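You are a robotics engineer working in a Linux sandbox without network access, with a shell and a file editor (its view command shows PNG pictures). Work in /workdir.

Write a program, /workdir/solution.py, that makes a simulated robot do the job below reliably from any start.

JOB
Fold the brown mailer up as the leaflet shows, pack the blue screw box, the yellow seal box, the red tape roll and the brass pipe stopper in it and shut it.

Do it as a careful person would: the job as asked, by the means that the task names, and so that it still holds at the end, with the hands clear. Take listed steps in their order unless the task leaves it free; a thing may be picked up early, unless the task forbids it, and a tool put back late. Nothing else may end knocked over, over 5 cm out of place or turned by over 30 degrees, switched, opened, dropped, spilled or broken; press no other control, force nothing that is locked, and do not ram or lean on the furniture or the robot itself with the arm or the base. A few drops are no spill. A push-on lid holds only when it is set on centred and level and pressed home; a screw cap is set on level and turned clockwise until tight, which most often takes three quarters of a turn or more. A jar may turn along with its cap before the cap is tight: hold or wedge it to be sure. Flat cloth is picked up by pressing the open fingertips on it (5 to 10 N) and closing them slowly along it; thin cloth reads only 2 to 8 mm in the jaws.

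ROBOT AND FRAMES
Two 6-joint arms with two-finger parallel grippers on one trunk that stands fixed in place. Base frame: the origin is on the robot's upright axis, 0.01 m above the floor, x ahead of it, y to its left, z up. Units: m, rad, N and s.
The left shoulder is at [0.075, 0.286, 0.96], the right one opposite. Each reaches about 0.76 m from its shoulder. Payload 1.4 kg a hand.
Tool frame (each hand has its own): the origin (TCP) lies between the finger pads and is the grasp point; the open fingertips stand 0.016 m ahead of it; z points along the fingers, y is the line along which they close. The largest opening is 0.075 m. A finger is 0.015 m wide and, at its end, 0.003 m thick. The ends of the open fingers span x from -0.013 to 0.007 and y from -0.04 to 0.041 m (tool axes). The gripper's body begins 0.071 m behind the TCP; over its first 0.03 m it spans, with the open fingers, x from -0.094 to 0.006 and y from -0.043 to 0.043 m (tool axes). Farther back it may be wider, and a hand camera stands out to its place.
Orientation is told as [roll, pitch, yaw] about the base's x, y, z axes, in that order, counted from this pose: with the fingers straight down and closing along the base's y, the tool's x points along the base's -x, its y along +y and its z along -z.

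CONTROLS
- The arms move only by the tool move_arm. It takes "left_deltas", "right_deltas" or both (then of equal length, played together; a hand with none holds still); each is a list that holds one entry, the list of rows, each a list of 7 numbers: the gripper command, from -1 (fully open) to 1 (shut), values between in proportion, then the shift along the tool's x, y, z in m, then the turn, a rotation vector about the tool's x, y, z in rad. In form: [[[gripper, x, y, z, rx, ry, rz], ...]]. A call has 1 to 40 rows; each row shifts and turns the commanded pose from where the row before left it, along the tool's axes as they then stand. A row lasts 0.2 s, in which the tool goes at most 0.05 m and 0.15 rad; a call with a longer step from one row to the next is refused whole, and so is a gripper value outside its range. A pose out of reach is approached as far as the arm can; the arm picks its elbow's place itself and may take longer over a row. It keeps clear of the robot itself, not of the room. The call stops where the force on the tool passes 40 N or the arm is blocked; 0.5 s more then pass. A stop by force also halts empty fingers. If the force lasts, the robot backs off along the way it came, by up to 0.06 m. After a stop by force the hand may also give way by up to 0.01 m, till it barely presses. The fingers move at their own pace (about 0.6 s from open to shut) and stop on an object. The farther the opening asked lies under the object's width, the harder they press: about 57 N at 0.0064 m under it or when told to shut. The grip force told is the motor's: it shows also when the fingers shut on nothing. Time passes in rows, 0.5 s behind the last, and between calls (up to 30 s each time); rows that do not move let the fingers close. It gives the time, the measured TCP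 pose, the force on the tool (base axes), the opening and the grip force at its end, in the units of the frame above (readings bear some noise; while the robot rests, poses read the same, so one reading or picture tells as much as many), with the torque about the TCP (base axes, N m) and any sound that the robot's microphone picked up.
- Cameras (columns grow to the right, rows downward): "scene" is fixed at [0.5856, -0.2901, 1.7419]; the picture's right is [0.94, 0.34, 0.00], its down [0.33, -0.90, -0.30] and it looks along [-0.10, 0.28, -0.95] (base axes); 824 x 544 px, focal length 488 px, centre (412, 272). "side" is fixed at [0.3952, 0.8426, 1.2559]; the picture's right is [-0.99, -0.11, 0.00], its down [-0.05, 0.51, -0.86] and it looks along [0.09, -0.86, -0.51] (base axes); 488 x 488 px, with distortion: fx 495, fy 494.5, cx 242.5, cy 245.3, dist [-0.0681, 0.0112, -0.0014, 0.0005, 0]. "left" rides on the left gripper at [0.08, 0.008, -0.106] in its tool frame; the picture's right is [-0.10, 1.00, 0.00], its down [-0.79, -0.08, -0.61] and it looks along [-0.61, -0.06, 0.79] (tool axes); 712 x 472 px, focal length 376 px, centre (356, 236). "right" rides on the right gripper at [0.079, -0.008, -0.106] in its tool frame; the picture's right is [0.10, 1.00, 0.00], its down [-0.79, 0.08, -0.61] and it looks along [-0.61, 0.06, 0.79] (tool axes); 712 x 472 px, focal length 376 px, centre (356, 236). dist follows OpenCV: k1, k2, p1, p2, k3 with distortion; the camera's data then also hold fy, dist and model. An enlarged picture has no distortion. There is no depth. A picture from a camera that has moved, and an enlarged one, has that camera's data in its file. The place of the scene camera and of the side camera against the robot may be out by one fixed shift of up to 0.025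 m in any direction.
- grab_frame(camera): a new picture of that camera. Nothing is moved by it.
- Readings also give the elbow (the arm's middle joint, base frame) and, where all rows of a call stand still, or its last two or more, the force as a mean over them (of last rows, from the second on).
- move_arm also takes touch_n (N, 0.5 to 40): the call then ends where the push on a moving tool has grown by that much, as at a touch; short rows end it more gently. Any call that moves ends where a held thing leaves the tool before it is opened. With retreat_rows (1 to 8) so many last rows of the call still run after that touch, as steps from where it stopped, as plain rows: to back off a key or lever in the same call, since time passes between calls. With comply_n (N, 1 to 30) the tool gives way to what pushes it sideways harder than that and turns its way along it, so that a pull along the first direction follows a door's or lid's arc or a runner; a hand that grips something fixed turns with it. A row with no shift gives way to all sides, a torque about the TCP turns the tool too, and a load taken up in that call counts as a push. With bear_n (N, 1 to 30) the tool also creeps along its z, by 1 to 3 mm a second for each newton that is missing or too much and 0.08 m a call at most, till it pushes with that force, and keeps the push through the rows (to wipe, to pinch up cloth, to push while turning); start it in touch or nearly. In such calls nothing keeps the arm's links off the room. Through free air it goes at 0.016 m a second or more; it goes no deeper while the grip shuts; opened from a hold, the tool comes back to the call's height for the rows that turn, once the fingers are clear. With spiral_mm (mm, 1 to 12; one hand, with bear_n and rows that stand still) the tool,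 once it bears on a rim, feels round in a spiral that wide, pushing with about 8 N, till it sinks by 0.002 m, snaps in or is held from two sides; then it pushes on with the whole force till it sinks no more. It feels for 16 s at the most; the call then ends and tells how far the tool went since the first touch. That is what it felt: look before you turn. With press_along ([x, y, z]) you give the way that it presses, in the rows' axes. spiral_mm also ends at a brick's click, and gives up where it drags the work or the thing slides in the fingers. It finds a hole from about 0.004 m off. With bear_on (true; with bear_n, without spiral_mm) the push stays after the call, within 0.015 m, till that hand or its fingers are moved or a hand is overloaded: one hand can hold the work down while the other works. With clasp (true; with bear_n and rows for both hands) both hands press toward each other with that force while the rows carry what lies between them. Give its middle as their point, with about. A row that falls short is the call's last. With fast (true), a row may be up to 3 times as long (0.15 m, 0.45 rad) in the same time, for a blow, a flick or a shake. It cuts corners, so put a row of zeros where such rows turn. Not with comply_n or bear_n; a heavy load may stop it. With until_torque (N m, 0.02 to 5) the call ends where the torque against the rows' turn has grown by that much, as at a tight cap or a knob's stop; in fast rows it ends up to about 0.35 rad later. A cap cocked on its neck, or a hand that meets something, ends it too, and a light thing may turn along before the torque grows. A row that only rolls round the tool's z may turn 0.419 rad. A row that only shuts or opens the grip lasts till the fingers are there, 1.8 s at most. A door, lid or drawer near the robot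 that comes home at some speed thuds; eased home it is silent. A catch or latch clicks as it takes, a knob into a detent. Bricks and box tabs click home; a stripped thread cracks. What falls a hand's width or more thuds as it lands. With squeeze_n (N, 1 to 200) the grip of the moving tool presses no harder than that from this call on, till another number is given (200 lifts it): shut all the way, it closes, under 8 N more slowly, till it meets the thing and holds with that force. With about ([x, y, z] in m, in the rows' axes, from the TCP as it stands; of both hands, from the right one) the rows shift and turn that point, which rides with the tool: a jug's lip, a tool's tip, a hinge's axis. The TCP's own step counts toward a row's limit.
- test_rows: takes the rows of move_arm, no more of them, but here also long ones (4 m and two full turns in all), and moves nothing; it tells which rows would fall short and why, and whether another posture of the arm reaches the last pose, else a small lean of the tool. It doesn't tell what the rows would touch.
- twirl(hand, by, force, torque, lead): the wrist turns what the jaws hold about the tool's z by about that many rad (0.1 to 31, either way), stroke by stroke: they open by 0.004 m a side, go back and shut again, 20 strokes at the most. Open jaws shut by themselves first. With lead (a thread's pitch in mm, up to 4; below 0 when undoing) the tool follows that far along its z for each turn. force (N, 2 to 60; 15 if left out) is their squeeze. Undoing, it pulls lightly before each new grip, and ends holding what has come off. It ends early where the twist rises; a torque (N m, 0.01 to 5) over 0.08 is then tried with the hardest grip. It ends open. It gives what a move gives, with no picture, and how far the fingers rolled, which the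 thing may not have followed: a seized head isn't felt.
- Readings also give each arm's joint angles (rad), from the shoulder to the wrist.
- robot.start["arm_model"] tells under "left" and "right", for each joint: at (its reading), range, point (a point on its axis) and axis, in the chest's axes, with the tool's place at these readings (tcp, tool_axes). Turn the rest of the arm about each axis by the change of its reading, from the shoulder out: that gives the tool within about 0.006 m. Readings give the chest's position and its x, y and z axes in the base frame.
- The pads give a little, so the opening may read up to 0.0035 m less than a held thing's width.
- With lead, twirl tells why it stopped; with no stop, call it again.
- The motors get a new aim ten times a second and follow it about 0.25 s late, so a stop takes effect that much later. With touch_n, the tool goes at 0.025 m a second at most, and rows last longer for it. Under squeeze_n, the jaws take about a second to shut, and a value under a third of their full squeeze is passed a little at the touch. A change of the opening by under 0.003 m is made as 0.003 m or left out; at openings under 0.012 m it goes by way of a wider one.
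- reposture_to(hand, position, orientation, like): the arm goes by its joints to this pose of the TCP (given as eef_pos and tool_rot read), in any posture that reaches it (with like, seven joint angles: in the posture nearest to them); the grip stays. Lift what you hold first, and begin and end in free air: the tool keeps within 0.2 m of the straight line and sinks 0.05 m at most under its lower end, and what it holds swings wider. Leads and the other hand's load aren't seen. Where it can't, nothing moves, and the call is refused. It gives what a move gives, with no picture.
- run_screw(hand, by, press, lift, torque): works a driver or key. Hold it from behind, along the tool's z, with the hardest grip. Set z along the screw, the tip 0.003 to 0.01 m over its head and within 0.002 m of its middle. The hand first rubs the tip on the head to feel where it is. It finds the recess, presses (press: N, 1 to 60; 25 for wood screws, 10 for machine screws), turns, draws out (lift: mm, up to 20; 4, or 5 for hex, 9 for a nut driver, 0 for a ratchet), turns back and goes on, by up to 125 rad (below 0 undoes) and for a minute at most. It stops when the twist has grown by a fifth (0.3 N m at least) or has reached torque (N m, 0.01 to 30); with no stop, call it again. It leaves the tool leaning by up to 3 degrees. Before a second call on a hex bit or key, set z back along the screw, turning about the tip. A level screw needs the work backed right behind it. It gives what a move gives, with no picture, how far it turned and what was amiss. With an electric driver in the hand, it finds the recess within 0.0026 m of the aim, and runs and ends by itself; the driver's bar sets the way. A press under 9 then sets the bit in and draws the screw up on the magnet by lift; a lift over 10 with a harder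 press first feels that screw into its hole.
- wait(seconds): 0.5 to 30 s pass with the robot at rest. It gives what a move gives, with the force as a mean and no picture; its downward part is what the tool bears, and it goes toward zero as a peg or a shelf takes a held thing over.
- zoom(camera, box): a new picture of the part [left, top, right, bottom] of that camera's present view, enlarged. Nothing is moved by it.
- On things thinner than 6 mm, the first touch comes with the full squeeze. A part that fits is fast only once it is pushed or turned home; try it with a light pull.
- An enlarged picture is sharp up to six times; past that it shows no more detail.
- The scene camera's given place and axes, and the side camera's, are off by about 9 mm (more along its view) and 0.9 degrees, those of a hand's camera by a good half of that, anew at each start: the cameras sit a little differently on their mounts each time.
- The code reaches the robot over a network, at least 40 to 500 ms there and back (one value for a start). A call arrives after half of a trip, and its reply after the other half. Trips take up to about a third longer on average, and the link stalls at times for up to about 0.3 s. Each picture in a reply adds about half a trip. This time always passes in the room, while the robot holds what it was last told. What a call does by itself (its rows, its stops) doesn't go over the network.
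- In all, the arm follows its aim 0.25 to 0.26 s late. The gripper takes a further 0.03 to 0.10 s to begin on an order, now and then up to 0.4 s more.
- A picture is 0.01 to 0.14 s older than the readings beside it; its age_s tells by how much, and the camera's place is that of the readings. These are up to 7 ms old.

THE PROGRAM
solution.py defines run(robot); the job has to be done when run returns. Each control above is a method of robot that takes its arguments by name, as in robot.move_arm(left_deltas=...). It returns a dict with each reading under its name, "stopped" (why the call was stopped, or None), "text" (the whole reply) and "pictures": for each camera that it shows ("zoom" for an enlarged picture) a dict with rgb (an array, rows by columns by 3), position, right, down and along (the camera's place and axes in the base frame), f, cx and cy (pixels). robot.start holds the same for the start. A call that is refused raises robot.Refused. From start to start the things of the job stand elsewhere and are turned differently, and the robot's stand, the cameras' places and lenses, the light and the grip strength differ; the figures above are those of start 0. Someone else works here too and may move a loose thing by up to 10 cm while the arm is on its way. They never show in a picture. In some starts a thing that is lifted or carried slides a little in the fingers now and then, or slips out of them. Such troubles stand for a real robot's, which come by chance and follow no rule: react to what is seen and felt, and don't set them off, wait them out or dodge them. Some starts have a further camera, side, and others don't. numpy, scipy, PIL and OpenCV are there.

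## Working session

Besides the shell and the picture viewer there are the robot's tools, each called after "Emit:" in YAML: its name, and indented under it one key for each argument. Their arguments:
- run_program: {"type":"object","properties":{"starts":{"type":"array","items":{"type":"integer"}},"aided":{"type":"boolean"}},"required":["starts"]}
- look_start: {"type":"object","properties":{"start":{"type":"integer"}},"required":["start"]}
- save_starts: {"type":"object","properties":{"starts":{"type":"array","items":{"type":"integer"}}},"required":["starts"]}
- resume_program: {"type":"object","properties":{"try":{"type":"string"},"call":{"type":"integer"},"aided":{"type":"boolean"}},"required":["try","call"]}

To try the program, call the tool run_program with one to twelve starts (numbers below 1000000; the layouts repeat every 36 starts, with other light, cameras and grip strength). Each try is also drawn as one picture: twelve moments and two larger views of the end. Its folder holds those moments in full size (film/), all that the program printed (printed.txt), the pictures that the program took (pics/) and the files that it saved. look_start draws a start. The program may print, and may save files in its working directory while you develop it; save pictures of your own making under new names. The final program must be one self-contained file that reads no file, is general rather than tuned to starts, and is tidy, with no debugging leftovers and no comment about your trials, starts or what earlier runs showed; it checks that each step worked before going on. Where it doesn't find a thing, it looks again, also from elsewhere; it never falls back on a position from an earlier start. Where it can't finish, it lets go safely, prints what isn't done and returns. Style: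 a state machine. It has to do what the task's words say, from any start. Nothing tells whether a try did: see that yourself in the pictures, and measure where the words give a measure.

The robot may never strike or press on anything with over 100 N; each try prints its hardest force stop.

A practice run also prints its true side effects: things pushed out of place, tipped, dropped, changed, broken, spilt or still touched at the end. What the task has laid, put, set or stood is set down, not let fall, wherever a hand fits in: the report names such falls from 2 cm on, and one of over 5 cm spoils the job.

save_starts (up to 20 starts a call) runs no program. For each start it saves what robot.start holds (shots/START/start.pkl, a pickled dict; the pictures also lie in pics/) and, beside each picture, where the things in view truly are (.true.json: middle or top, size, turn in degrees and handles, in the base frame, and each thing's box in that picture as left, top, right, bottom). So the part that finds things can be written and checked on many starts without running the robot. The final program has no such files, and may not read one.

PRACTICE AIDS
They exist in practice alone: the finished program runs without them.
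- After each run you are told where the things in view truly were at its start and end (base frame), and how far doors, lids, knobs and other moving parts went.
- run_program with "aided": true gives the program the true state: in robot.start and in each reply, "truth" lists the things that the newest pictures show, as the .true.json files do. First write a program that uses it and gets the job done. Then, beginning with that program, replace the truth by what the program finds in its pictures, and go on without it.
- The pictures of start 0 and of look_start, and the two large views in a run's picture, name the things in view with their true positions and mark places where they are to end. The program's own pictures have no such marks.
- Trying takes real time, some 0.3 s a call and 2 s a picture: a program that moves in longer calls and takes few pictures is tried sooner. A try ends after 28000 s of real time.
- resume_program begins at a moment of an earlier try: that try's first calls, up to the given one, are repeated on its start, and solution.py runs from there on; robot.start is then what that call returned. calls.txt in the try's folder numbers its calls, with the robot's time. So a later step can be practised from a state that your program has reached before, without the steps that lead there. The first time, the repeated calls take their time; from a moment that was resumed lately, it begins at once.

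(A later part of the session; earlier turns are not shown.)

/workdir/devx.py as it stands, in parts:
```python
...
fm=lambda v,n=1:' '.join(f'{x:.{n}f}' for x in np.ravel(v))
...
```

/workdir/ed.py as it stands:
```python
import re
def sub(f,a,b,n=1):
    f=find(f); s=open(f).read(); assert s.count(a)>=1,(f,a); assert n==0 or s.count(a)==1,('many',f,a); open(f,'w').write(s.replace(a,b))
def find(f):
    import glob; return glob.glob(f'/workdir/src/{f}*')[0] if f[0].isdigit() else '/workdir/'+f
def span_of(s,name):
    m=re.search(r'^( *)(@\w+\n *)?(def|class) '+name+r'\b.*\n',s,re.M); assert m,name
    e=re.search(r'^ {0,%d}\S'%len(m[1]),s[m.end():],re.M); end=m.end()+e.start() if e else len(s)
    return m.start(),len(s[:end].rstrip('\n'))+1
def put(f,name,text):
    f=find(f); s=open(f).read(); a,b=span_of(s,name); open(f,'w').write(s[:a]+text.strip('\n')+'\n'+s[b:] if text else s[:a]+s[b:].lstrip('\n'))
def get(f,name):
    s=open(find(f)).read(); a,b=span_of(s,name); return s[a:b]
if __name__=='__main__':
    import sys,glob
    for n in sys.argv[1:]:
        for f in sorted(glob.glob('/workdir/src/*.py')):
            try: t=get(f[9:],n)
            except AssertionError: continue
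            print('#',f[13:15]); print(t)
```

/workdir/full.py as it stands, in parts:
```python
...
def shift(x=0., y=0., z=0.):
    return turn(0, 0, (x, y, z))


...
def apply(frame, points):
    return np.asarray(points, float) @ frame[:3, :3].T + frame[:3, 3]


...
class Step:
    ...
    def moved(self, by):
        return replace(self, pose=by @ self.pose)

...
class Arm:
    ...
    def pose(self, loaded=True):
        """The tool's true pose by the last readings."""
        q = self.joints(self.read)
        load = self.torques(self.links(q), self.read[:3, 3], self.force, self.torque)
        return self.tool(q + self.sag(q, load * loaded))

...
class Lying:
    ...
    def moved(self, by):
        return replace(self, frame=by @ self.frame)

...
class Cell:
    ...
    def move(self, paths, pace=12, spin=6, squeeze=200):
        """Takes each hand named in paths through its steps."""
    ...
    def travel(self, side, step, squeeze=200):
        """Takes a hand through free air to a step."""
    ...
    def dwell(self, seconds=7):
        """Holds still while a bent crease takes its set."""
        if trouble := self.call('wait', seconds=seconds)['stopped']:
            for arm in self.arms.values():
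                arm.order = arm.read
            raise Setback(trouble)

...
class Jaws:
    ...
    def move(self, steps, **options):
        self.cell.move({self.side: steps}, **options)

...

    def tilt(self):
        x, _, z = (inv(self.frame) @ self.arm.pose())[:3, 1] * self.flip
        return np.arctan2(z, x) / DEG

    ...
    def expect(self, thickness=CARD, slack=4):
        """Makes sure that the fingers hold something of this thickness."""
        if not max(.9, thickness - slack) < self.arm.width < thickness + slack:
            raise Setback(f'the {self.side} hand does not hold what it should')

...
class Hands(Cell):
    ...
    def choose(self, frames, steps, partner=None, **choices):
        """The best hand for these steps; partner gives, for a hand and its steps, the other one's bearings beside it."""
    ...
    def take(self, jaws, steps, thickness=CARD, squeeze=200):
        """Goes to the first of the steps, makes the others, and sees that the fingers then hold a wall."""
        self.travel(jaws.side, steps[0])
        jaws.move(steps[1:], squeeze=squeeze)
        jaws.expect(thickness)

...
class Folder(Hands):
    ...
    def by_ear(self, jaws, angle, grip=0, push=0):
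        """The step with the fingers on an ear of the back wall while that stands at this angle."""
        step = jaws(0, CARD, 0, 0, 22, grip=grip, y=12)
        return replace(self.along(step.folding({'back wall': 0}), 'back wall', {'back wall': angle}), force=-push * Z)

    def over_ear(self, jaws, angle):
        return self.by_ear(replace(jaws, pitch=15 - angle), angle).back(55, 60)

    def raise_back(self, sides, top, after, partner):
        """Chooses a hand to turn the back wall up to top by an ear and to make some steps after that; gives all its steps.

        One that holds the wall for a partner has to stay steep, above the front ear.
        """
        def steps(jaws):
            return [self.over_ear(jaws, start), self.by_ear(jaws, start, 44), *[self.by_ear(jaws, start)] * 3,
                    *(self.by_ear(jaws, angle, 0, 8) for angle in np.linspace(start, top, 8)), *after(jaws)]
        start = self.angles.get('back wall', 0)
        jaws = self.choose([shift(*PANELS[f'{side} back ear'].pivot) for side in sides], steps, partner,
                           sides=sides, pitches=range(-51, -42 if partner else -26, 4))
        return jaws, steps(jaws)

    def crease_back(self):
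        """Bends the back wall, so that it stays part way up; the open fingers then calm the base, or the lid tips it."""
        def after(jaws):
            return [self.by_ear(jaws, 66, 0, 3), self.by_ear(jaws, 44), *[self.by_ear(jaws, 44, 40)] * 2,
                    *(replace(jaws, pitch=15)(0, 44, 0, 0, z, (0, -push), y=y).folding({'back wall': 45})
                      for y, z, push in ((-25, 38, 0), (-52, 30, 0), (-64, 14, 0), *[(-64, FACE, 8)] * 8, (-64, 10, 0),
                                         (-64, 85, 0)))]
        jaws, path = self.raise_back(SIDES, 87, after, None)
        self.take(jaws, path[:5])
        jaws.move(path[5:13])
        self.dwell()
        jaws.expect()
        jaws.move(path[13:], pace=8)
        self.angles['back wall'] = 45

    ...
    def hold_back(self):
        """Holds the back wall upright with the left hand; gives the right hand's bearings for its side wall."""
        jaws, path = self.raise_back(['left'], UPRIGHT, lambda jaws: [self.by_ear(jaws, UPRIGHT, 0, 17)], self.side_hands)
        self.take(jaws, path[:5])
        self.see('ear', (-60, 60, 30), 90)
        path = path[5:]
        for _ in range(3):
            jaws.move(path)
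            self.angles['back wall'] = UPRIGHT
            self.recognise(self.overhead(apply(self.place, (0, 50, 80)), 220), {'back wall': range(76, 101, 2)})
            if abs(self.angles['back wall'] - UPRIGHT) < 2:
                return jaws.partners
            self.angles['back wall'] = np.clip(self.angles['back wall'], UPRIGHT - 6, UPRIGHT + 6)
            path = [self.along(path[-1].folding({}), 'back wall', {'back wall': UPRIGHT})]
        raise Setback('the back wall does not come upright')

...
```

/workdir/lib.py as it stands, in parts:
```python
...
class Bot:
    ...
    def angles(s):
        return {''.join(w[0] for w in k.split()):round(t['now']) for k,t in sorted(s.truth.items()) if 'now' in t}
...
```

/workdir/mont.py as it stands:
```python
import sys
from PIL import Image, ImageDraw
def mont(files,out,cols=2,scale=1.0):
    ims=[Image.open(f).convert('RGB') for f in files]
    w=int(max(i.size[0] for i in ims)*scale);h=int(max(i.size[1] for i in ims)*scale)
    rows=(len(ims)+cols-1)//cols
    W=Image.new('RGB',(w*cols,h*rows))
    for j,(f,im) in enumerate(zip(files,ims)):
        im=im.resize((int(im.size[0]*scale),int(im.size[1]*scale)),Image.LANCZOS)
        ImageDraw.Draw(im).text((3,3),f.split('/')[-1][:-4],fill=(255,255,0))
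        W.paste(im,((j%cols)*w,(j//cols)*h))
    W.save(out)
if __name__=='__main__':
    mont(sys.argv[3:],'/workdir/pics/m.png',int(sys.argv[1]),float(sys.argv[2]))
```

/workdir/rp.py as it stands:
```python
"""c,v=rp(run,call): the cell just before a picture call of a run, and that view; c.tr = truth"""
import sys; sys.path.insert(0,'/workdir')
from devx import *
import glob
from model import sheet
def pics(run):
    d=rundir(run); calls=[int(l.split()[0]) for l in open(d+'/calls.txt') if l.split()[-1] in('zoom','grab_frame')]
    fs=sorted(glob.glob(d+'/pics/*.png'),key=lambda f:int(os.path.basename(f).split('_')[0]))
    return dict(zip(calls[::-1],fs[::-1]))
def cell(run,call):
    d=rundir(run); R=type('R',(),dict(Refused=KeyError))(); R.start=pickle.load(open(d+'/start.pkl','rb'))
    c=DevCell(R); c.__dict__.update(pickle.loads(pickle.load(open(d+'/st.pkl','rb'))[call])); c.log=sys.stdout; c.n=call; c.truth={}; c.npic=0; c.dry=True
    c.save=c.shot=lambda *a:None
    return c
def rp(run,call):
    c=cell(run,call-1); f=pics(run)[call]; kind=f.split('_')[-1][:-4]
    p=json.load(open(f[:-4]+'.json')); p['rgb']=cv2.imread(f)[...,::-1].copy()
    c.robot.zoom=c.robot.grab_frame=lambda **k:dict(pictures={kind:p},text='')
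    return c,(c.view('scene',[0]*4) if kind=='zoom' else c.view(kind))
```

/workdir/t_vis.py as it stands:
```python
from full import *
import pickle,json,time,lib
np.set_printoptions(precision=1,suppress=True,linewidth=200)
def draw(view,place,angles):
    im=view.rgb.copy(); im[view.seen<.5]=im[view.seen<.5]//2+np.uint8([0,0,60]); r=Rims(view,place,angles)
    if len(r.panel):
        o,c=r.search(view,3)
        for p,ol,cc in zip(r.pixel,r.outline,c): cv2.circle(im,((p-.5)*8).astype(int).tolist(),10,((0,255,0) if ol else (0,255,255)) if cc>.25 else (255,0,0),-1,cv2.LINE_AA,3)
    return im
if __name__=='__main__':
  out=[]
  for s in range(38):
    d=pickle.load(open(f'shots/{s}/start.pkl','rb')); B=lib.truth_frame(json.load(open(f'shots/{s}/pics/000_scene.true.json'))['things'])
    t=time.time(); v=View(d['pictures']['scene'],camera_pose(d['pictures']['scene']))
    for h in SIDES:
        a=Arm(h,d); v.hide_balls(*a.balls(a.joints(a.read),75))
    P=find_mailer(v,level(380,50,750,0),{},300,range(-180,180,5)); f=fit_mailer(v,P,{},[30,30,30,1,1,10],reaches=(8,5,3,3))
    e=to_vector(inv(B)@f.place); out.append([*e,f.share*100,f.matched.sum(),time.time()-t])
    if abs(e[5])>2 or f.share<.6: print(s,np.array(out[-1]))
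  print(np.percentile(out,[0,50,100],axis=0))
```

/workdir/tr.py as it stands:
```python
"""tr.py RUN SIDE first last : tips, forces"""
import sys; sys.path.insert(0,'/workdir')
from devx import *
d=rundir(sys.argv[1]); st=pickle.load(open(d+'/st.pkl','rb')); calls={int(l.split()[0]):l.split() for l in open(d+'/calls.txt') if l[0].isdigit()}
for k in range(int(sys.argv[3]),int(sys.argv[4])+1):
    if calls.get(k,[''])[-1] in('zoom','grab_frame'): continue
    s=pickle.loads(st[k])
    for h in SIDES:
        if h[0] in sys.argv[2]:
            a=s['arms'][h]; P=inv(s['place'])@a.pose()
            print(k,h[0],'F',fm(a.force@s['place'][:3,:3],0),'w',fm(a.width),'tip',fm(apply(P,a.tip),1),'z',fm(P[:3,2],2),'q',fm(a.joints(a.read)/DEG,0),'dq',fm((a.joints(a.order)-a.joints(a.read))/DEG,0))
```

View /workdir/pics/m.png

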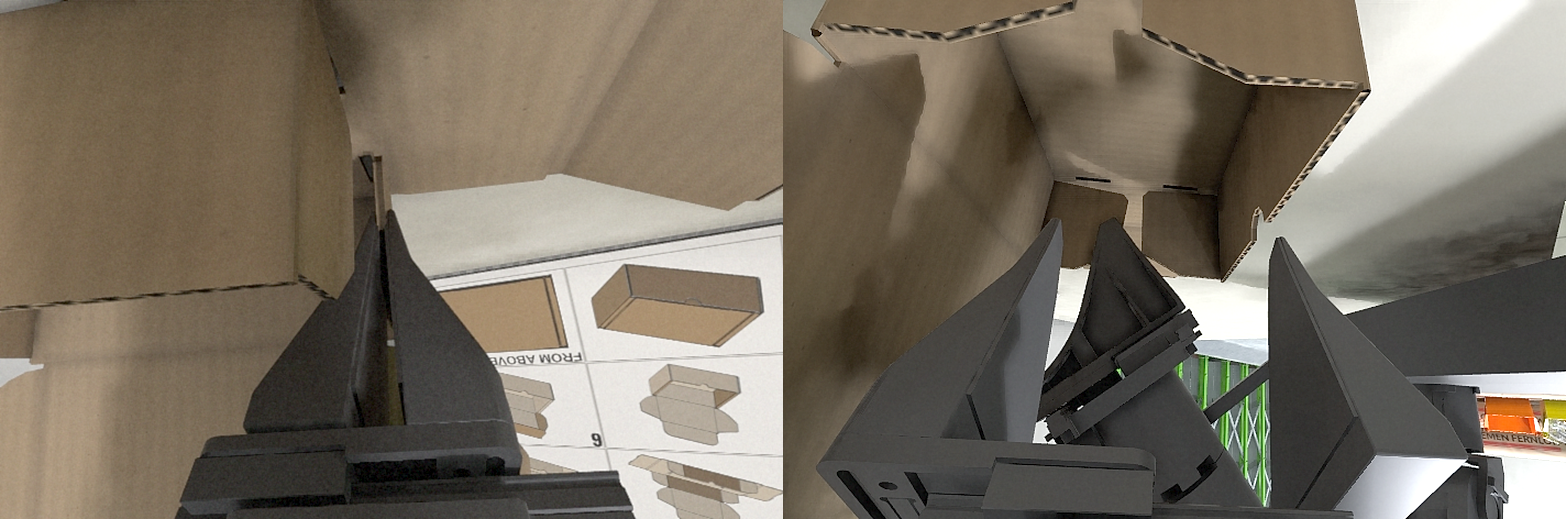

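```bash
cd /workdir && python3 - <<'E'
from ed import *
sub('60','''    def tilt(self):''','''    def lag(self, step):
        """The shift by which the fingertips have stayed behind a step."""
        return shift(*apply(step.pose, TIP) - apply(self.arm.pose(), TIP))

    def tilt(self):''')
put('70','raise_back','''
    def take_back(self, sides, top, after, partner):
        """Takes the back wall by an ear; gives the hand, and the steps that turn the wall up to top and those after that.

        A hand that holds the wall for a partner has to stay steep, above the front ear.
        """
        def steps(jaws):
            return [self.over_ear(jaws, start), *(self.by_ear(jaws, start, grip) for grip in (44, 44, 0, 0, 0)),
                    *(self.by_ear(jaws, angle, 0, 8) for angle in np.linspace(start, top, 8)), *after(jaws)]
        start = self.angles.get('back wall', 0)
        jaws = self.choose([shift(*PANELS[f'{side} back ear'].pivot) for side in sides], steps, partner,
                           sides=sides, pitches=range(-51, -42 if partner else -26, 4))
        path = steps(jaws)
        self.travel(jaws.side, path[0])
        jaws.move(path[1:2])
        jaws.move([step.moved(jaws.lag(path[1])) for step in path[1:6]])
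        jaws.expect()
        self.see('ear', (-60, 60, 30), 90)
        return jaws, path[6:]
''')
sub('70','''        jaws, path = self.raise_back(SIDES, 87, after, None)
        self.take(jaws, path[:5])
        jaws.move(path[5:13])
        self.dwell()
        jaws.expect()
        jaws.move(path[13:], pace=8)''','''        jaws, path = self.take_back(SIDES, 87, after, None)
        jaws.move(path[:8])
        self.dwell()
        self.see('creased', (-60, 60, 30), 90)
        jaws.expect()
        jaws.move(path[8:], pace=8)''')
sub('70','''self.raise_back(['left']''','''self.take_back(['left']''')
sub('70','''        self.take(jaws, path[:5])
        self.see('ear', (-60, 60, 30), 90)
        path = path[5:]
''','')
sub('70','step = jaws(0, CARD, 0, 0, 22, grip=grip, y=12)','step = jaws(0, CARD, 0, 0, 21, grip=grip, y=11)')
sub('70',"if abs(self.angles['back wall'] - UPRIGHT) < 2:","if -3 < self.angles['back wall'] - UPRIGHT < 2:")
E
grep -n "raise_back" *.py src/*; ./rs 107/35 275 crease_back_wall 2 lock_left_wall
```

```text
full.py:1635:    def raise_back(self, sides, top, after, partner):
full.py:1655:        jaws, path = self.raise_back(SIDES, 87, after, None)
full.py:1673:        jaws, path = self.raise_back(['left'], UPRIGHT, lambda jaws: [self.by_ear(jaws, UPRIGHT, 0, 17)], self.side_hands)
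```

Emit:
resume_program:
  try: "107_start35"
  call: 275
  aided: true

```text
start 35: the program ran to its end; ended at 1189 s after 124 calls; force stops 0; side effects: none; picture: runs/111_start35/film.png
truly, at the start (base frame, m): brown mailer middle [0.268, 0.253, 0.748], turned -62.0 degrees; blue screw box middle [0.664, 0.053, 0.758], turned 69.0 degrees; brown mailer inside top [0.271, 0.255, 0.749], turned -62.0 degrees; yellow seal box middle [0.586, 0.021, 0.758], turned 69.0 degrees; red tape roll middle [0.696, -0.033, 0.758], turned 65.0 degrees; brass pipe stopper middle [0.734, 0.031, 0.76], turned 65.0 degrees; brown mailer right outer wall middle [0.327, 0.142, 0.748], turned to -0.0 degrees (shut 90.0, open 0.0); brown mailer right front ear middle [0.245, 0.11, 0.748], turned to -0.0 degrees (shut 90.0, open 0.0); brown mailer right wall top middle [0.344, 0.11, 0.748], turned to 0.0 degrees (shut 90.0, open 0.0); brown mailer front wall middle [0.189, 0.211, 0.748], turned to 0.0 degrees (shut 90.0, open 0.0); brown mailer right back ear middle [0.399, 0.193, 0.748], turned to 0.0 degrees (shut 90.0, open 0.0); brown mailer right inner wall middle [0.361, 0.079, 0.748], turned to 0.0 degrees (shut 90.0, open 0.0); brown mailer back wall middle [0.346, 0.295, 0.748], turned to -0.0 degrees (shut 90.0, open 0.0); brown mailer right lid wing middle [0.473, 0.243, 0.748], turned to 0.0 degrees (shut 90.0, open 0.0); brown mailer left outer wall middle [0.208, 0.364, 0.748], turned to -0.0 degrees (shut 90.0, open 0.0); brown mailer left front ear middle [0.136, 0.313, 0.748], turned to -0.0 degrees (shut 90.0, open 0.0)
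truly, at the end (base frame, m): brown mailer middle [0.425, 0.058, 0.748], turned -79.0 degrees; blue screw box middle [0.693, 0.037, 0.758], turned 63.0 degrees; brown mailer inside top [0.429, 0.059, 0.749], turned -79.0 degrees; yellow seal box middle [0.613, 0.014, 0.758], turned 62.0 degrees; red tape roll middle [0.715, -0.052, 0.758], turned 58.0 degrees; brass pipe stopper middle [0.76, 0.007, 0.76], turned 59.0 degrees; brown mailer right wall top middle [0.443, -0.03, 0.813], turned to 91.5 degrees (shut 90.0, open 0.0); brown mailer right lid wing middle [0.505, -0.034, 0.868], turned to 0.7 degrees (shut 90.0, open 0.0); brown mailer left lid wing middle [0.463, 0.174, 0.868], turned to 0.3 degrees (shut 90.0, open 0.0); brown mailer right inner wall middle [0.442, -0.027, 0.781], turned to 87.9 degrees (shut 90.0, open 0.0); brown mailer right outer wall middle [0.444, -0.034, 0.781], turned to 89.6 degrees (shut 90.0, open 0.0); brown mailer right back ear middle [0.475, -0.024, 0.78], turned to 89.5 degrees (shut 90.0, open 0.0); brown mailer left back ear middle [0.439, 0.154, 0.78], turned to 86.9 degrees (shut 90.0, open 0.0); brown mailer right front ear middle [0.411, -0.037, 0.78], turned to 89.5 degrees (shut 90.0, open 0.0); brown mailer left front ear middle [0.376, 0.138, 0.78], turned to 94.5 degrees (shut 90.0, open 0.0); brown mailer lid middle [0.484, 0.07, 0.868], turned to -0.5 degrees (shut 90.0, open 0.0)
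truly, parts that move: brown mailer right outer wall turns from 90 (shut) to 0 (open) degrees: -0 at the start, -0.1 to 90.4 on the way, 89.6 at the end; brown mailer right front ear turns from 90 (shut) to 0 (open) degrees: -0 at the start, -20.6 to 158.6 on the way, 89.5 at the end; brown mailer right wall top turns from 90 (shut) to 0 (open) degrees: 0 at the start, -3.4 to 92.5 on the way, 91.5 at the end; brown mailer front wall turns from 90 (shut) to 0 (open) degrees: 0 at the start, 0 to 145.5 on the way, 88.1 at the end; brown mailer right back ear turns from 90 (shut) to 0 (open) degrees: 0 at the start, 0 to 168.7 on the way, 89.5 at the end; brown mailer right inner wall turns from 90 (shut) to 0 (open) degrees: 0 at the start, 0 to 140.1 on the way, 87.9 at the end; brown mailer back wall turns from 90 (shut) to 0 (open) degrees: -0 at the start, -0.1 to 88.5 on the way, 88.5 at the end; brown mailer right lid wing turns from 90 (shut) to 0 (open) degrees: 0 at the start, 0 to 0.8 on the way, 0.7 at the end
Setback in lock_right_wall: the back wall does not come upright
The mailer is folded, packed and shut.
```

```bash
cd /workdir && grep -v 'travel err' runs/111_start35/log.txt | cut -c1-170; python3 tr.py 111/35 l 279 285;  python3 tr.py 111/35 l 329 338
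```

```text
== 275 crease_back_wall
V0 c278 0.94/580 d -2 1 -0 0 | fw81 lbe97 lfe-8 liw22 rbe101
choose left -1 -31 90 80 0 ease 0.13
S1 c282 ear fw81 lbe96 rfe-8 riw23 @13 15 -4 y-3 t0
S2 c285 creased bw80 fw81 lbe96 rbe86 rfe-8 riw23 @7 6 -2 y-5 t1
V3 c289 0.88/568 d -4 15 -0 -2 bw=38/13 | bw38 fw81 lbe96 lfe-8 liw22
== 289 turn_front_ears
V4 c290 0.88/568 d -0 0 -0 -0 | bw38 fw81 lbe96 lfe-8 liw22
bring 324 154 -54 -> 415 68 -84 1.00
tow 1 left 0 0.45
 lag 2 -2 1 |
 lag -0 -2 -0 |
V5 c297 0.90/591 d 1 0 0 1 | bw36 fw84 lbe96 lfe-8 liw22
tow 1 left 0 0.54
 lag 4 -4 1 |
 lag -1 1 1 |
V6 c304 0.91/594 d 4 -1 -0 0 | fw85 lbe96 lfe-8 liw22 rfe-8 riw23
V7 c305 0.90/589 d 0 0 0 0 | fw85 lbe96 lfe-8 liw22 rfe-8 riw23
choose left 1 -90 -90 -59 23 ease 0.13 | -1 40 125 5
S8 c314 swung fw88 lbe96 lfe159 rbe87 rfe-8 riw23 @10 19 -4 y-1 t0
V9 c316 0.86/285 d 1 -1 -0 0 lfe=95/13 | fw86 lbe96 lfe94 rbe87 rfe-8 riw23
V10 c320 0.91/595 d -1 0 0 0 | fw86 lbe96 lfe94 liw22 rfe-8 riw23
choose right -1 100 90 -58 23 ease 0.23 | -1 -20 -125 5
S11 c329 swung lbe96 lfe94 liw22 rbe87 rfe159 @10 19 -4 y-1 t0
V12 c331 0.68/259 d -1 -0 -0 -0 rfe=94/11 | fw86 lbe96 lfe94 liw22 rbe87 rfe94
V13 c335 0.92/583 d 1 -1 0 -0 fw=90/86 bw=36/12 | fw86 lbe96 lfe94 liw22 riw23
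== 335 lock_right_wall
V14 c336 0.92/582 d -0 0 -0 -0 | fw86 lbe96 lfe94 liw22 riw23
choose left -1 -43 -90 80 0 ease 0.30 | -1 45 93 30 | -1 30 165 0
S15 c340 ear bw36 fw86 lfe94 liw22 rbe87 @16 19 -4 y-2 t0
V16 c342 0.89/357 d 1 1 2 3 bw=85/5 | bw84 fw86 lbe86 lfe94 liw22 rbe87
V17 c344 0.86/358 d 0 1 -0 -0 bw=82/5 | bw81 fw87 lbe86 lfe95 liw22 rbe87
V18 c346 0.87/379 d -0 -0 0 0 bw=79/8 | bw78 lbe87 lfe95 liw22 rbe87
!! 346 the back wall does not come upright
   at lock_right_wall hold_back
S19 c347 failed bw78 lbe87 lfe95 liw22 rbe87 @11 19 -5 y-1 t2
== 350 lock_right_wall
choose left -1 30 -140 0 0 ease 0.39
V20 c355 0.88/561 d 1 -12 -2 0 bw=36/12 row=1/42 riw=22/55 | fw86 lbe88 lfe94 liw22 riw23
choose left -1 -43 -90 80 0 ease 0.28 | -1 45 93 30 | -1 30 165 0
S21 c359 ear bw37 fw86 lfe94 liw22 rbe87 @13 19 -4 y-1 t0
V22 c361 0.91/359 d 2 2 1 3 bw=87/4 | bw88 fw86 lbe86 lfe94 liw22 rbe87
S23 c368 raised lbe87 lfe94 rfe94 riw10 row81 rwt-3 @10 19 -3 y-1 t1
  c373 STOP stopped in row 3 (right hand): the held thing left the tool; the commanded pose is now the measured one
S24 c376 roll lbe86 lfe93 riw123 rwt51 @8 21 -5 y-0 t0
  c379 heard click, click
S25 c381 press 10 18 [-13.9 -56.7  66.6] [ -2.   -1.1 -17.2] lbe86 lfe93 riw101 rwt80 @8 21 -5 y-1 t0
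S26 c385 press 5 18 [-18.8 -59.8  66.2] [  0.2  -0.7 -17.5] lbe86 lfe93 riw100 rwt81 @8 21 -5 y-1 t0
S27 c388 press 5 24 [-18.5 -59.6  65.2] [ -1.2  -2.  -21.4] lbe86 lfe93 riw88 rwt92 @8 21 -5 y-1 t0
S28 c391 press 5 27 [-19.6 -60.1  64.6] [  0.9  -1.9 -24.5] lbe86 lfe93 riw88 rwt92 @8 21 -5 y-1 t0
S29 c394 press 5 30 [-19.1 -59.4  64. ] [  0.3  -4.7 -25.7] lbe86 lfe93 riw88 rwt92 @8 21 -5 y-1 t0
== 399 <lambda>
279 l F -1 -0 -1 w 60.0 tip 87.2 74.5 76.6 z -0.01 0.26 -0.97 q 29 33 91 43 104 64 dq -0 1 -0 -0 0 -0
280 l F -1 -2 0 w 44.0 tip 88.0 87.0 25.8 z -0.01 -0.52 -0.85 q 13 73 42 80 68 44 dq -0 1 -1 0 -0 -0
281 l F 0 2 0 w 2.0 tip 92.2 95.1 19.7 z 0.01 -0.50 -0.86 q 12 75 40 80 68 43 dq -0 2 -3 2 -0 -0
283 l F -2 1 2 w 2.0 tip 82.3 20.2 21.5 z -0.02 0.77 -0.63 q 52 38 108 28 142 87 dq -0 1 -0 -1 0 -1
284 l F -1 1 1 w 2.0 tip 82.7 20.1 21.5 z -0.01 0.77 -0.64 q 52 38 108 28 142 87 dq -0 1 -0 -0 0 -1
330 l F 1 2 25 w 60.0 tip -126.4 5.3 0.3 z 0.24 -0.23 -0.94 q 6 49 91 45 76 52 dq 0 2 -0 -6 8 0
332 l F -0 1 0 w 60.0 tip -127.0 2.5 81.4 z 0.24 -0.22 -0.94 q 6 39 87 59 74 52 dq 0 1 -1 0 0 0
333 l F 0 1 -1 w 75.0 tip -353.4 -226.9 212.1 z -0.07 0.06 -1.00 q -66 -38 129 78 90 79 dq 1 -0 0 0 0 1
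334 l F 0 -1 1 w 75.0 tip -353.6 -227.8 212.1 z -0.07 0.06 -1.00 q -66 -38 129 78 90 79 dq 1 -0 0 0 0 1
337 l F -1 -2 1 w 60.0 tip -90.9 54.1 93.2 z 0.00 0.26 -0.97 q 21 32 90 39 97 24 dq 0 1 -1 0 0 -0
338 l F -2 -2 0 w 44.0 tip -93.2 66.9 42.3 z -0.01 -0.14 -0.99 q 17 63 49 69 88 20 dq -0 1 -1 0 -0 0
```

```bash
cd /workdir && python3 tr.py 111/35 l 339 346;  python3 tr.py 111/35 l 356 362; python3 - <<'E'
from rp import *
c=cell('111/35',340)
for a in c.arms.values(): print(fm(a.offset/DEG,1),fm(a.flex/FLEX,2),fm(a.tip,1))
for r in (25,26,27,29,31,32,34,57):
    c=cell(f'107/{r}',250); a=c.arms['left']; print(r,fm(a.offset/DEG,1),'|',fm(a.flex/FLEX,2),'|',fm(a.tip,1))
E
grep survey runs/107_start35/log.txt; python3 mont.py 2 0.9 runs/111_start35/r{1,2,15,21}.png
```

```text
339 l F 1 2 2 w 2.0 tip -87.3 73.9 39.6 z 0.00 -0.12 -0.99 q 17 64 46 70 88 20 dq -0 1 -1 0 -0 0
341 l F 2 4 22 w 2.0 tip -86.9 20.3 29.5 z 0.03 0.69 -0.73 q 31 21 137 -21 113 26 dq -0 2 0 8 -1 -1
343 l F 1 4 23 w 2.4 tip -85.5 26.8 30.0 z 0.06 0.75 -0.66 q 33 22 140 -29 116 26 dq -0 2 1 9 -2 -1
345 l F 1 5 22 w 2.4 tip -85.3 28.2 32.6 z 0.06 0.83 -0.56 q 35 24 145 -43 121 24 dq 0 2 1 12 -2 -1
356 l F -0 1 1 w 60.0 tip -91.1 55.9 94.3 z 0.00 0.26 -0.97 q 22 29 94 38 98 28 dq 0 1 -0 -0 0 -0
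357 l F -1 -1 -0 w 44.0 tip -92.5 67.0 41.4 z 0.00 -0.12 -0.99 q 17 56 62 62 88 24 dq 0 1 -2 1 0 -0
358 l F 0 -1 0 w 2.0 tip -88.5 69.9 40.4 z 0.00 -0.13 -0.99 q 17 57 59 64 88 24 dq 0 1 -1 0 0 -0
360 l F 1 2 11 w 2.0 tip -87.5 21.4 28.2 z 0.03 0.70 -0.72 q 34 20 138 -20 117 31 dq -0 1 0 9 -2 -1
362 l F 2 2 12 w 2.0 tip -87.4 25.9 29.2 z 0.06 0.70 -0.71 q 34 20 138 -20 117 31 dq -0 1 0 9 -2 -1
-1.9 -0.5 0.3 5.3 -0.7 1.3 1.00 1.00 1.01 1.07 0.91 1.00 0.0 0.0 16.5
1.5 -0.6 -0.4 2.4 0.5 -1.1 1.00 1.03 1.01 1.02 0.88 1.00 0.0 0.0 15.2
25 -0.3 -0.8 0.8 0.7 2.1 0.1 | 1.00 0.99 0.99 0.97 0.88 1.00 | 0.0 0.0 15.9
26 0.7 -1.2 1.0 -1.1 1.0 1.4 | 1.00 1.02 1.00 0.93 0.79 1.00 | 0.0 0.0 16.9
27 -1.3 -1.2 1.3 1.5 1.2 1.6 | 1.00 0.98 1.00 1.02 0.85 1.00 | 0.0 0.0 16.4
29 -1.7 -0.8 0.4 1.1 -2.2 -0.3 | 1.00 1.02 1.01 0.99 0.93 1.00 | 0.0 0.0 17.0
31 0.5 -0.9 0.2 2.1 1.4 -3.0 | 1.00 0.98 1.01 1.03 0.84 1.00 | 0.0 0.0 15.8
32 -0.2 -0.9 -0.1 -2.0 0.0 -1.2 | 1.00 1.04 0.99 0.95 0.87 1.00 | 0.0 0.0 16.4
34 0.4 -1.3 0.7 0.6 -0.9 1.5 | 1.00 1.03 0.99 0.96 0.87 1.00 | 0.0 0.0 16.7
57 -2.1 -0.6 0.4 2.8 -0.2 -4.3 | 1.00 0.99 1.00 1.00 0.91 1.00 | 0.0 0.0 16.2
survey [3, 3] 0.0 242 257 750 -61 0.5 0.2 0.4 | 1.2 1.3 0.1 |
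survey [7, 8] 0.0 305 144 752 -50 0.5 0.5 0.4 | 0.6 1.0 1.3 |
```

View /workdir/pics/m.png

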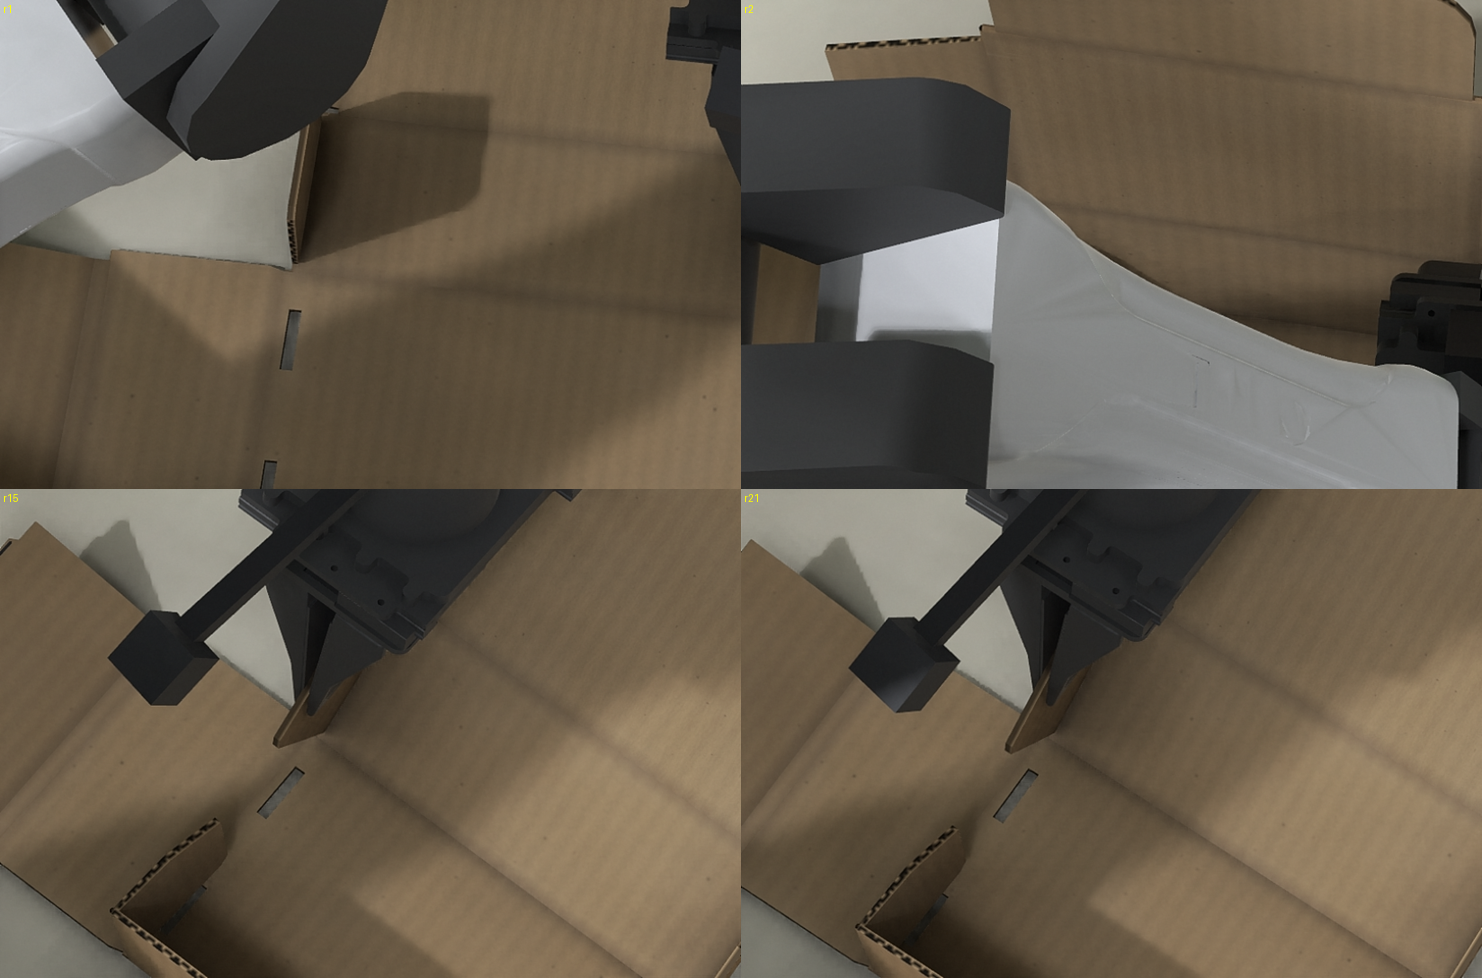

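```bash
cd /workdir && for r in 104/13 104/14 104/15 104/18 104/19 104/22 107/25 107/26 107/27 107/29 107/31 107/34 107/57 107/35; do d=runs/${r%/*}_start${r#*/}; n=$(grep '== .* turn_front_ears' $d/log.txt | head -1 | awk '{print $2}'); echo "-- $r $n $(grep -B1 '== .* turn_front_ears' $d/log.txt | head -1 | grep -o 'bw=[0-9]*')"; python3 tr.py $r lr $((n-6)) $((n-2)) | awk '$8<4'; done 2>&1 | cut -c1-130; cat devx.py | sed -n 1,70p
```

```text
-- 104/13 225 bw=45
219 l F -0 -1 2 w 2.2 tip -89.9 85.5 28.1 z 0.00 -0.63 -0.78 q 2 63 71 77 64 36 dq -0 0 -1 0 0 -0
220 l F 1 -4 13 w 2.2 tip -87.0 27.0 32.5 z 0.02 0.74 -0.68 q 48 24 130 23 136 88 dq -0 1 0 1 -3 -0
221 l F 0 -1 11 w 2.2 tip -88.4 27.6 32.3 z 0.01 0.74 -0.67 q 48 24 130 23 136 88 dq -0 1 -0 1 -3 0
-- 104/14 211 bw=44
205 l F -1 -1 0 w 2.0 tip -91.6 86.6 27.7 z -0.00 -0.57 -0.82 q -2 64 65 79 72 29 dq 0 0 -0 0 -0 0
206 l F 1 -1 8 w 2.0 tip -90.4 27.8 30.5 z 0.01 0.77 -0.63 q 40 16 146 -3 137 68 dq 0 1 -0 2 -2 0
207 l F 1 -0 8 w 2.0 tip -90.7 27.9 30.3 z 0.01 0.77 -0.63 q 40 16 146 -4 137 68 dq 0 1 -0 2 -2 0
-- 104/15 249 bw=44
243 l F 0 0 1 w 2.2 tip -90.2 88.7 29.4 z 0.00 -0.63 -0.78 q -2 61 75 77 63 36 dq 0 0 0 -0 -0 0
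244 l F -1 -6 16 w 2.2 tip -90.1 28.7 33.8 z 0.01 0.73 -0.68 q 46 24 129 30 136 90 dq 0 1 -0 1 -3 1
245 l F 0 -4 14 w 2.2 tip -89.4 29.0 33.9 z 0.01 0.74 -0.68 q 46 24 129 30 136 90 dq 0 1 -0 0 -3 1
-- 104/18 249 bw=44
243 l F -0 -1 1 w 2.0 tip 88.2 87.7 27.8 z -0.00 -0.51 -0.86 q 7 69 50 80 63 54 dq 0 0 -0 -0 -0 0
244 l F -1 -5 15 w 2.0 tip 87.0 31.4 37.6 z 0.01 0.83 -0.55 q 47 52 81 64 145 104 dq -0 2 -1 -1 -5 1
245 l F -1 -4 14 w 2.0 tip 87.0 31.4 37.3 z 0.01 0.83 -0.55 q 47 52 81 64 145 104 dq -0 2 -1 -1 -5 1
-- 104/19 233 bw=43
227 l F -1 -1 -0 w 2.0 tip -89.8 84.2 27.1 z -0.00 -0.51 -0.86 q -4 58 74 75 72 35 dq -0 1 -1 0 -0 -0
228 l F -2 -2 9 w 2.0 tip -91.9 26.3 30.8 z 0.00 0.82 -0.57 q 42 21 140 12 144 80 dq -0 1 0 -0 -3 -0
229 l F 0 1 5 w 2.0 tip -91.7 26.0 30.2 z 0.00 0.82 -0.58 q 43 21 140 12 145 80 dq -1 1 0 -0 -4 -1
-- 104/22 230 bw=44
224 l F -0 0 0 w 2.1 tip -89.2 89.2 27.6 z 0.00 -0.73 -0.68 q -11 53 97 62 53 43 dq 0 -0 0 -0 -0 -0
225 l F 0 -5 18 w 2.1 tip -87.7 29.2 33.9 z 0.01 0.64 -0.77 q 43 24 122 44 126 112 dq 0 1 0 -1 -3 1
226 l F -0 -4 17 w 2.1 tip -87.1 29.1 33.7 z 0.01 0.64 -0.77 q 43 24 122 44 126 112 dq 0 1 0 -1 -3 1
-- 107/25 225 bw=45
219 l F -1 -2 -0 w 2.0 tip 87.4 85.0 25.0 z -0.00 -0.52 -0.86 q 10 73 46 79 63 50 dq 0 1 -2 1 -0 0
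220 l F -2 -3 13 w 2.0 tip 87.5 30.7 31.9 z 0.01 0.84 -0.55 q 50 47 95 43 144 97 dq -0 1 -0 0 -5 0
221 l F -1 -3 12 w 2.0 tip 88.0 30.8 31.8 z 0.01 0.84 -0.55 q 50 47 95 43 144 97 dq -0 1 -0 0 -5 0
-- 107/26 254 bw=44
248 l F 0 -1 0 w 2.1 tip 91.2 84.5 26.2 z -0.01 -0.51 -0.86 q 11 69 53 80 66 44 dq -0 0 -0 0 -0 -0
249 l F 1 1 7 w 2.1 tip 91.9 29.0 30.2 z 0.01 0.83 -0.56 q 52 40 109 32 144 90 dq -0 0 1 -0 -4 -0
250 l F 0 1 7 w 2.1 tip 91.0 29.0 29.9 z 0.00 0.83 -0.56 q 52 40 109 32 144 90 dq -0 0 0 0 -4 -0
-- 107/27 246 bw=44
240 l F -0 -0 0 w 2.3 tip -87.0 88.1 27.9 z -0.00 -0.51 -0.86 q 3 64 60 78 69 34 dq -0 -1 2 -1 0 -0
241 l F -1 -6 15 w 2.3 tip -86.3 28.7 34.1 z 0.01 0.83 -0.56 q 46 26 130 11 143 75 dq -0 1 1 1 -4 1
242 l F -1 -4 12 w 2.3 tip -86.4 29.3 33.8 z 0.01 0.83 -0.56 q 46 26 130 10 144 75 dq -0 1 1 1 -4 1
-- 107/29 227 bw=45
221 l F 1 -1 0 w 2.2 tip -89.2 86.2 25.7 z 0.00 -0.58 -0.82 q 7 63 68 75 68 39 dq 0 -0 0 0 0 0
222 l F 2 -3 13 w 2.2 tip -86.4 31.4 33.3 z 0.02 0.79 -0.61 q 51 28 124 25 144 89 dq 0 1 -0 1 -4 0
223 l F 0 -2 12 w 2.2 tip -88.5 31.7 32.9 z 0.02 0.79 -0.61 q 51 28 124 25 144 89 dq 0 1 -1 2 -4 1
-- 107/31 241 bw=44
235 l F 0 0 -0 w 2.2 tip -90.0 84.5 25.2 z 0.00 -0.52 -0.86 q -2 61 67 78 73 31 dq -0 0 -1 0 0 -0
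236 l F -0 -1 6 w 2.2 tip -90.2 24.2 25.8 z 0.01 0.80 -0.59 q 40 14 148 -6 139 67 dq -0 1 0 2 -2 -1
237 l F 0 -1 7 w 2.2 tip -89.2 24.3 26.1 z 0.01 0.81 -0.58 q 41 15 148 -6 140 68 dq -0 0 0 2 -3 -2
-- 107/34 250 bw=44
244 l F -1 -1 -0 w 2.0 tip -90.9 86.9 28.9 z -0.00 -0.52 -0.86 q -6 59 69 78 75 26 dq 0 0 0 -0 -0 -0
245 l F 0 -2 11 w 2.0 tip -89.7 30.0 31.9 z 0.01 0.82 -0.57 q 38 13 149 -5 143 62 dq 0 1 0 2 -3 -0
246 l F 1 -1 10 w 2.0 tip -89.5 29.8 31.8 z 0.01 0.82 -0.57 q 38 13 149 -5 143 62 dq 0 1 0 2 -3 -0
-- 107/57 232 bw=44
226 l F 1 1 0 w 2.1 tip -91.1 85.3 27.2 z 0.00 -0.63 -0.77 q 0 62 69 79 68 34 dq -0 0 -1 0 0 0
227 l F 0 0 7 w 2.1 tip -91.6 24.6 28.9 z 0.01 0.72 -0.69 q 45 16 138 14 135 82 dq -0 1 -0 1 -2 -0
228 l F -0 -0 6 w 2.1 tip -91.6 24.7 28.7 z 0.01 0.72 -0.69 q 45 16 138 13 136 83 dq -0 1 -1 1 -2 -0
-- 107/35 286 bw=38
280 l F -1 -0 0 w 2.0 tip 88.7 83.5 28.7 z -0.00 -0.52 -0.85 q 13 72 45 79 67 44 dq -0 1 -1 1 0 -0
281 l F -0 0 2 w 2.0 tip 84.7 16.4 18.9 z -0.01 0.77 -0.63 q 53 39 108 28 142 88 dq -0 1 -0 -1 0 -0
282 l F -0 -0 0 w 2.0 tip 84.9 15.8 18.4 z -0.01 0.77 -0.63 q 53 38 108 27 142 88 dq -0 1 -0 -0 0 -0
import sys,os,copy,pickle,json
sys.path.insert(0,'/workdir')
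import full
from full import *
import lib
from t_vis import draw
def short(n): return {'tuck':'tf','left wing':'llw','right wing':'rlw'}.get(n) or ''.join(w[0] for w in n.split())
fm=lambda v,n=1:' '.join(f'{x:.{n}f}' for x in np.ravel(v))
class DevMixin:
    def setup(s,call=0,st=None):
        s.log=open('log.txt','w'); s.n=call; s.st=st or {}; s.npic=0; s.truth={}; s.dry=False; s.verbose=0
    def p(s,*a): print(*a,file=s.log,flush=True)
    def save(s):
        s.st[s.n]=pickle.dumps({k:v for k,v in s.__dict__.items() if k not in('robot','log','st','n','npic','lastview','truth','heard','dry')}); pickle.dump(s.st,open('st.pkl','wb'))
    def call(s,name,**a):
        if name!='move_arm': s.save()
        r=super().call(name,**a); s.n+=1; s.t=r.get('t')
        if name in('zoom','grab_frame'): s.truth={t['name'].replace('brown mailer ',''):t for t in r.get('truth',[])}
        for k,v in r.items():
            if name not in('zoom','grab_frame') and not k.startswith(('left','right','chest','truth','pictures','text','stopped','arm_model','stops')) and k!='t': s.p(f'  c{s.n}',k,v)
        if r.get('stopped'): s.p(f'  c{s.n} STOP',r['stopped'][:110])
        for l in r['text'].split('\n'):
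            if any(w in l.lower() for w in ('out of reach',)): s.p(f'  c{s.n} !!',l[:170])
        s.save(); return r
    def view(s,camera,box=None):
        s.lastview=v=super().view(camera,box); return v
    def shot(s,v,place=None,angles=None):
        cv2.imwrite(f'v{s.npic}.png',draw(v,s.place if place is None else place,s.angles if angles is None else angles)[...,::-1]); cv2.imwrite(f'r{s.npic}.png',v.rgb[...,::-1])
        pickle.dump(dict(pose=v.pose,focal=v.focal,centre=v.centre,seen=np.packbits(v.seen>.5),place=s.place,angles=s.angles,truth=s.truth),open(f'r{s.npic}.pkl','wb')); s.npic+=1
    def true_angles(s): return ' '.join(f"{''.join(w[0] for w in k.split())}{t['now']:.0f}" for k,t in sorted(s.truth.items()) if abs(t.get('now',0))>1.5 and (abs(t.get('now',0)-90)>1.6 or 'lid' in k or 'tuck' in k))
    def match(s,view,free=None,**k):
        f=super().match(view,free,**k); s.shot(view,f.place,f.angles)
        s.p(f'V{s.npic-1} c{s.n} {f.share:.2f}/{f.matched.sum():.0f} d',fm(to_vector(inv(s.place)@f.place)[[0,1,2,5]],0),*[f'{short(n)}={f.angles.get(n,0):.0f}/{f.matched[NAMES.index(n)]:.0f}' for n in free or()],'|',s.true_angles()); return f
    def see(s,note='',P=(0,0,30),r=150,cam='scene'):
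        if cam=='side':
            c=s.robot.start['pictures']['side']; uv,z=lib.project(c,apply(s.place,P)); k=r*c['f']/z; uv=np.clip(uv,k,c['rgb'].shape[1::-1]-k*np.ones(2)); v=s.view('side',[*uv-k,*uv+k]); v.seen[:]=1
        else: v=s.overhead(apply(s.place,P),r) if cam=='scene' else s.view(cam)
        if cam=='scene' and 'front wall' not in s.truth:
            t=s.truth; s.overhead(apply(s.place,(0,0,30)),45); s.truth={**t,**s.truth}
        s.shot(v); s.p(f'S{s.npic-1} c{s.n}',note,s.true_angles(),s.true_place())
    def true_place(s):
        t=s.truth.get('brown mailer')
        return '@'+fm(apply(inv(s.place),np.array(t['centre'])*1000),0)+f" y{t['yaw']-heading(s.place):.0f} t{t['tilt']}"+s.true_goods() if t else ''
    def true_goods(s):
        t=s.truth['brown mailer']; F=inv(level(*np.array(t['centre'])*1000,t['yaw']))
        return ''.join(f" {n.split()[0]}:{fm(p,0)}/{(s.truth[n]['yaw']-t['yaw']+45)%90-45:.0f}/{s.truth[n]['tilt']:.0f}" for n in GOODS if n in s.truth and abs(p:=apply(F,np.array(s.truth[n]['centre'])*1000)).max()<95)
    def watch(s,side,P,eye):
        a=s.arms[side]; P,eye=apply(s.place,P),apply(s.place,eye)
        st=max((Step(axes(eye,X,P-eye)@turn(2,r*DEG)@turn(0,-12*DEG)@inv(a.mount),OPEN) for r in range(0,360,15)),key=lambda t:s.ease(side,[t]))
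        s.p('watch',fm(s.ease(side,[st]),2)); s.travel(side,st)
    def choose(s,*a,**k):
        j=super().choose(*a,**k); s.p('choose',j.side,j.flip,j.pitch,fm(j.local[:3,3],0),f'ease {j.ease:.2f}',*[f'| {k.flip} {k.pitch} {fm(k.local[:2,3],0)}' for k in j.partners]); return j
    def choose_pair(s,*a,**k):
        j0=super().choose_pair(*a,**k); s.p('pair',*[f'{j.side} {j.flip} {j.pitch} {fm(j.local[:2,3],0)} e{j.ease:.2f} |' for j in (j0,j0.holder)]); return j0
    def send(s,orders,pace,*a):
        s.save(); super().send(orders,pace,*a)
        for h in orders:
            e=to_vector(inv(s.arms[h].order)@s.arms[h].read)
            if pace>40 and (norm(e[:3])>4 or norm(e[3:])>1.2): s.p(f'  c{s.n} travel err',fm(e))
    def move(s,paths,**k):
        try: super().move(paths,**k)
        except Setback as e:
            if 'cannot' in str(e):
                for h,st in paths.items(): q=s.arms[h].aim(st)[1]; s.p('  lee',fm(s.arms[h].leeway(q),2),'room',fm(s.room(h,s.arms[h].aim(st),st[0].width,None)),'q',fm(q[-1]/DEG,0))
            raise
    def tell(s,j,note=''):
        a=j.arm; s.p(f' c{s.n} {note} in',fm(j.tip(-1)),'out',fm(j.tip(1)[::2]),f'a{j.tilt():.1f} w{a.width:.1f} F',fm(a.force@j.frame[:3,:3],0))
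class DevCell(DevMixin,Job): pass
def rundir(run):
    import glob
```

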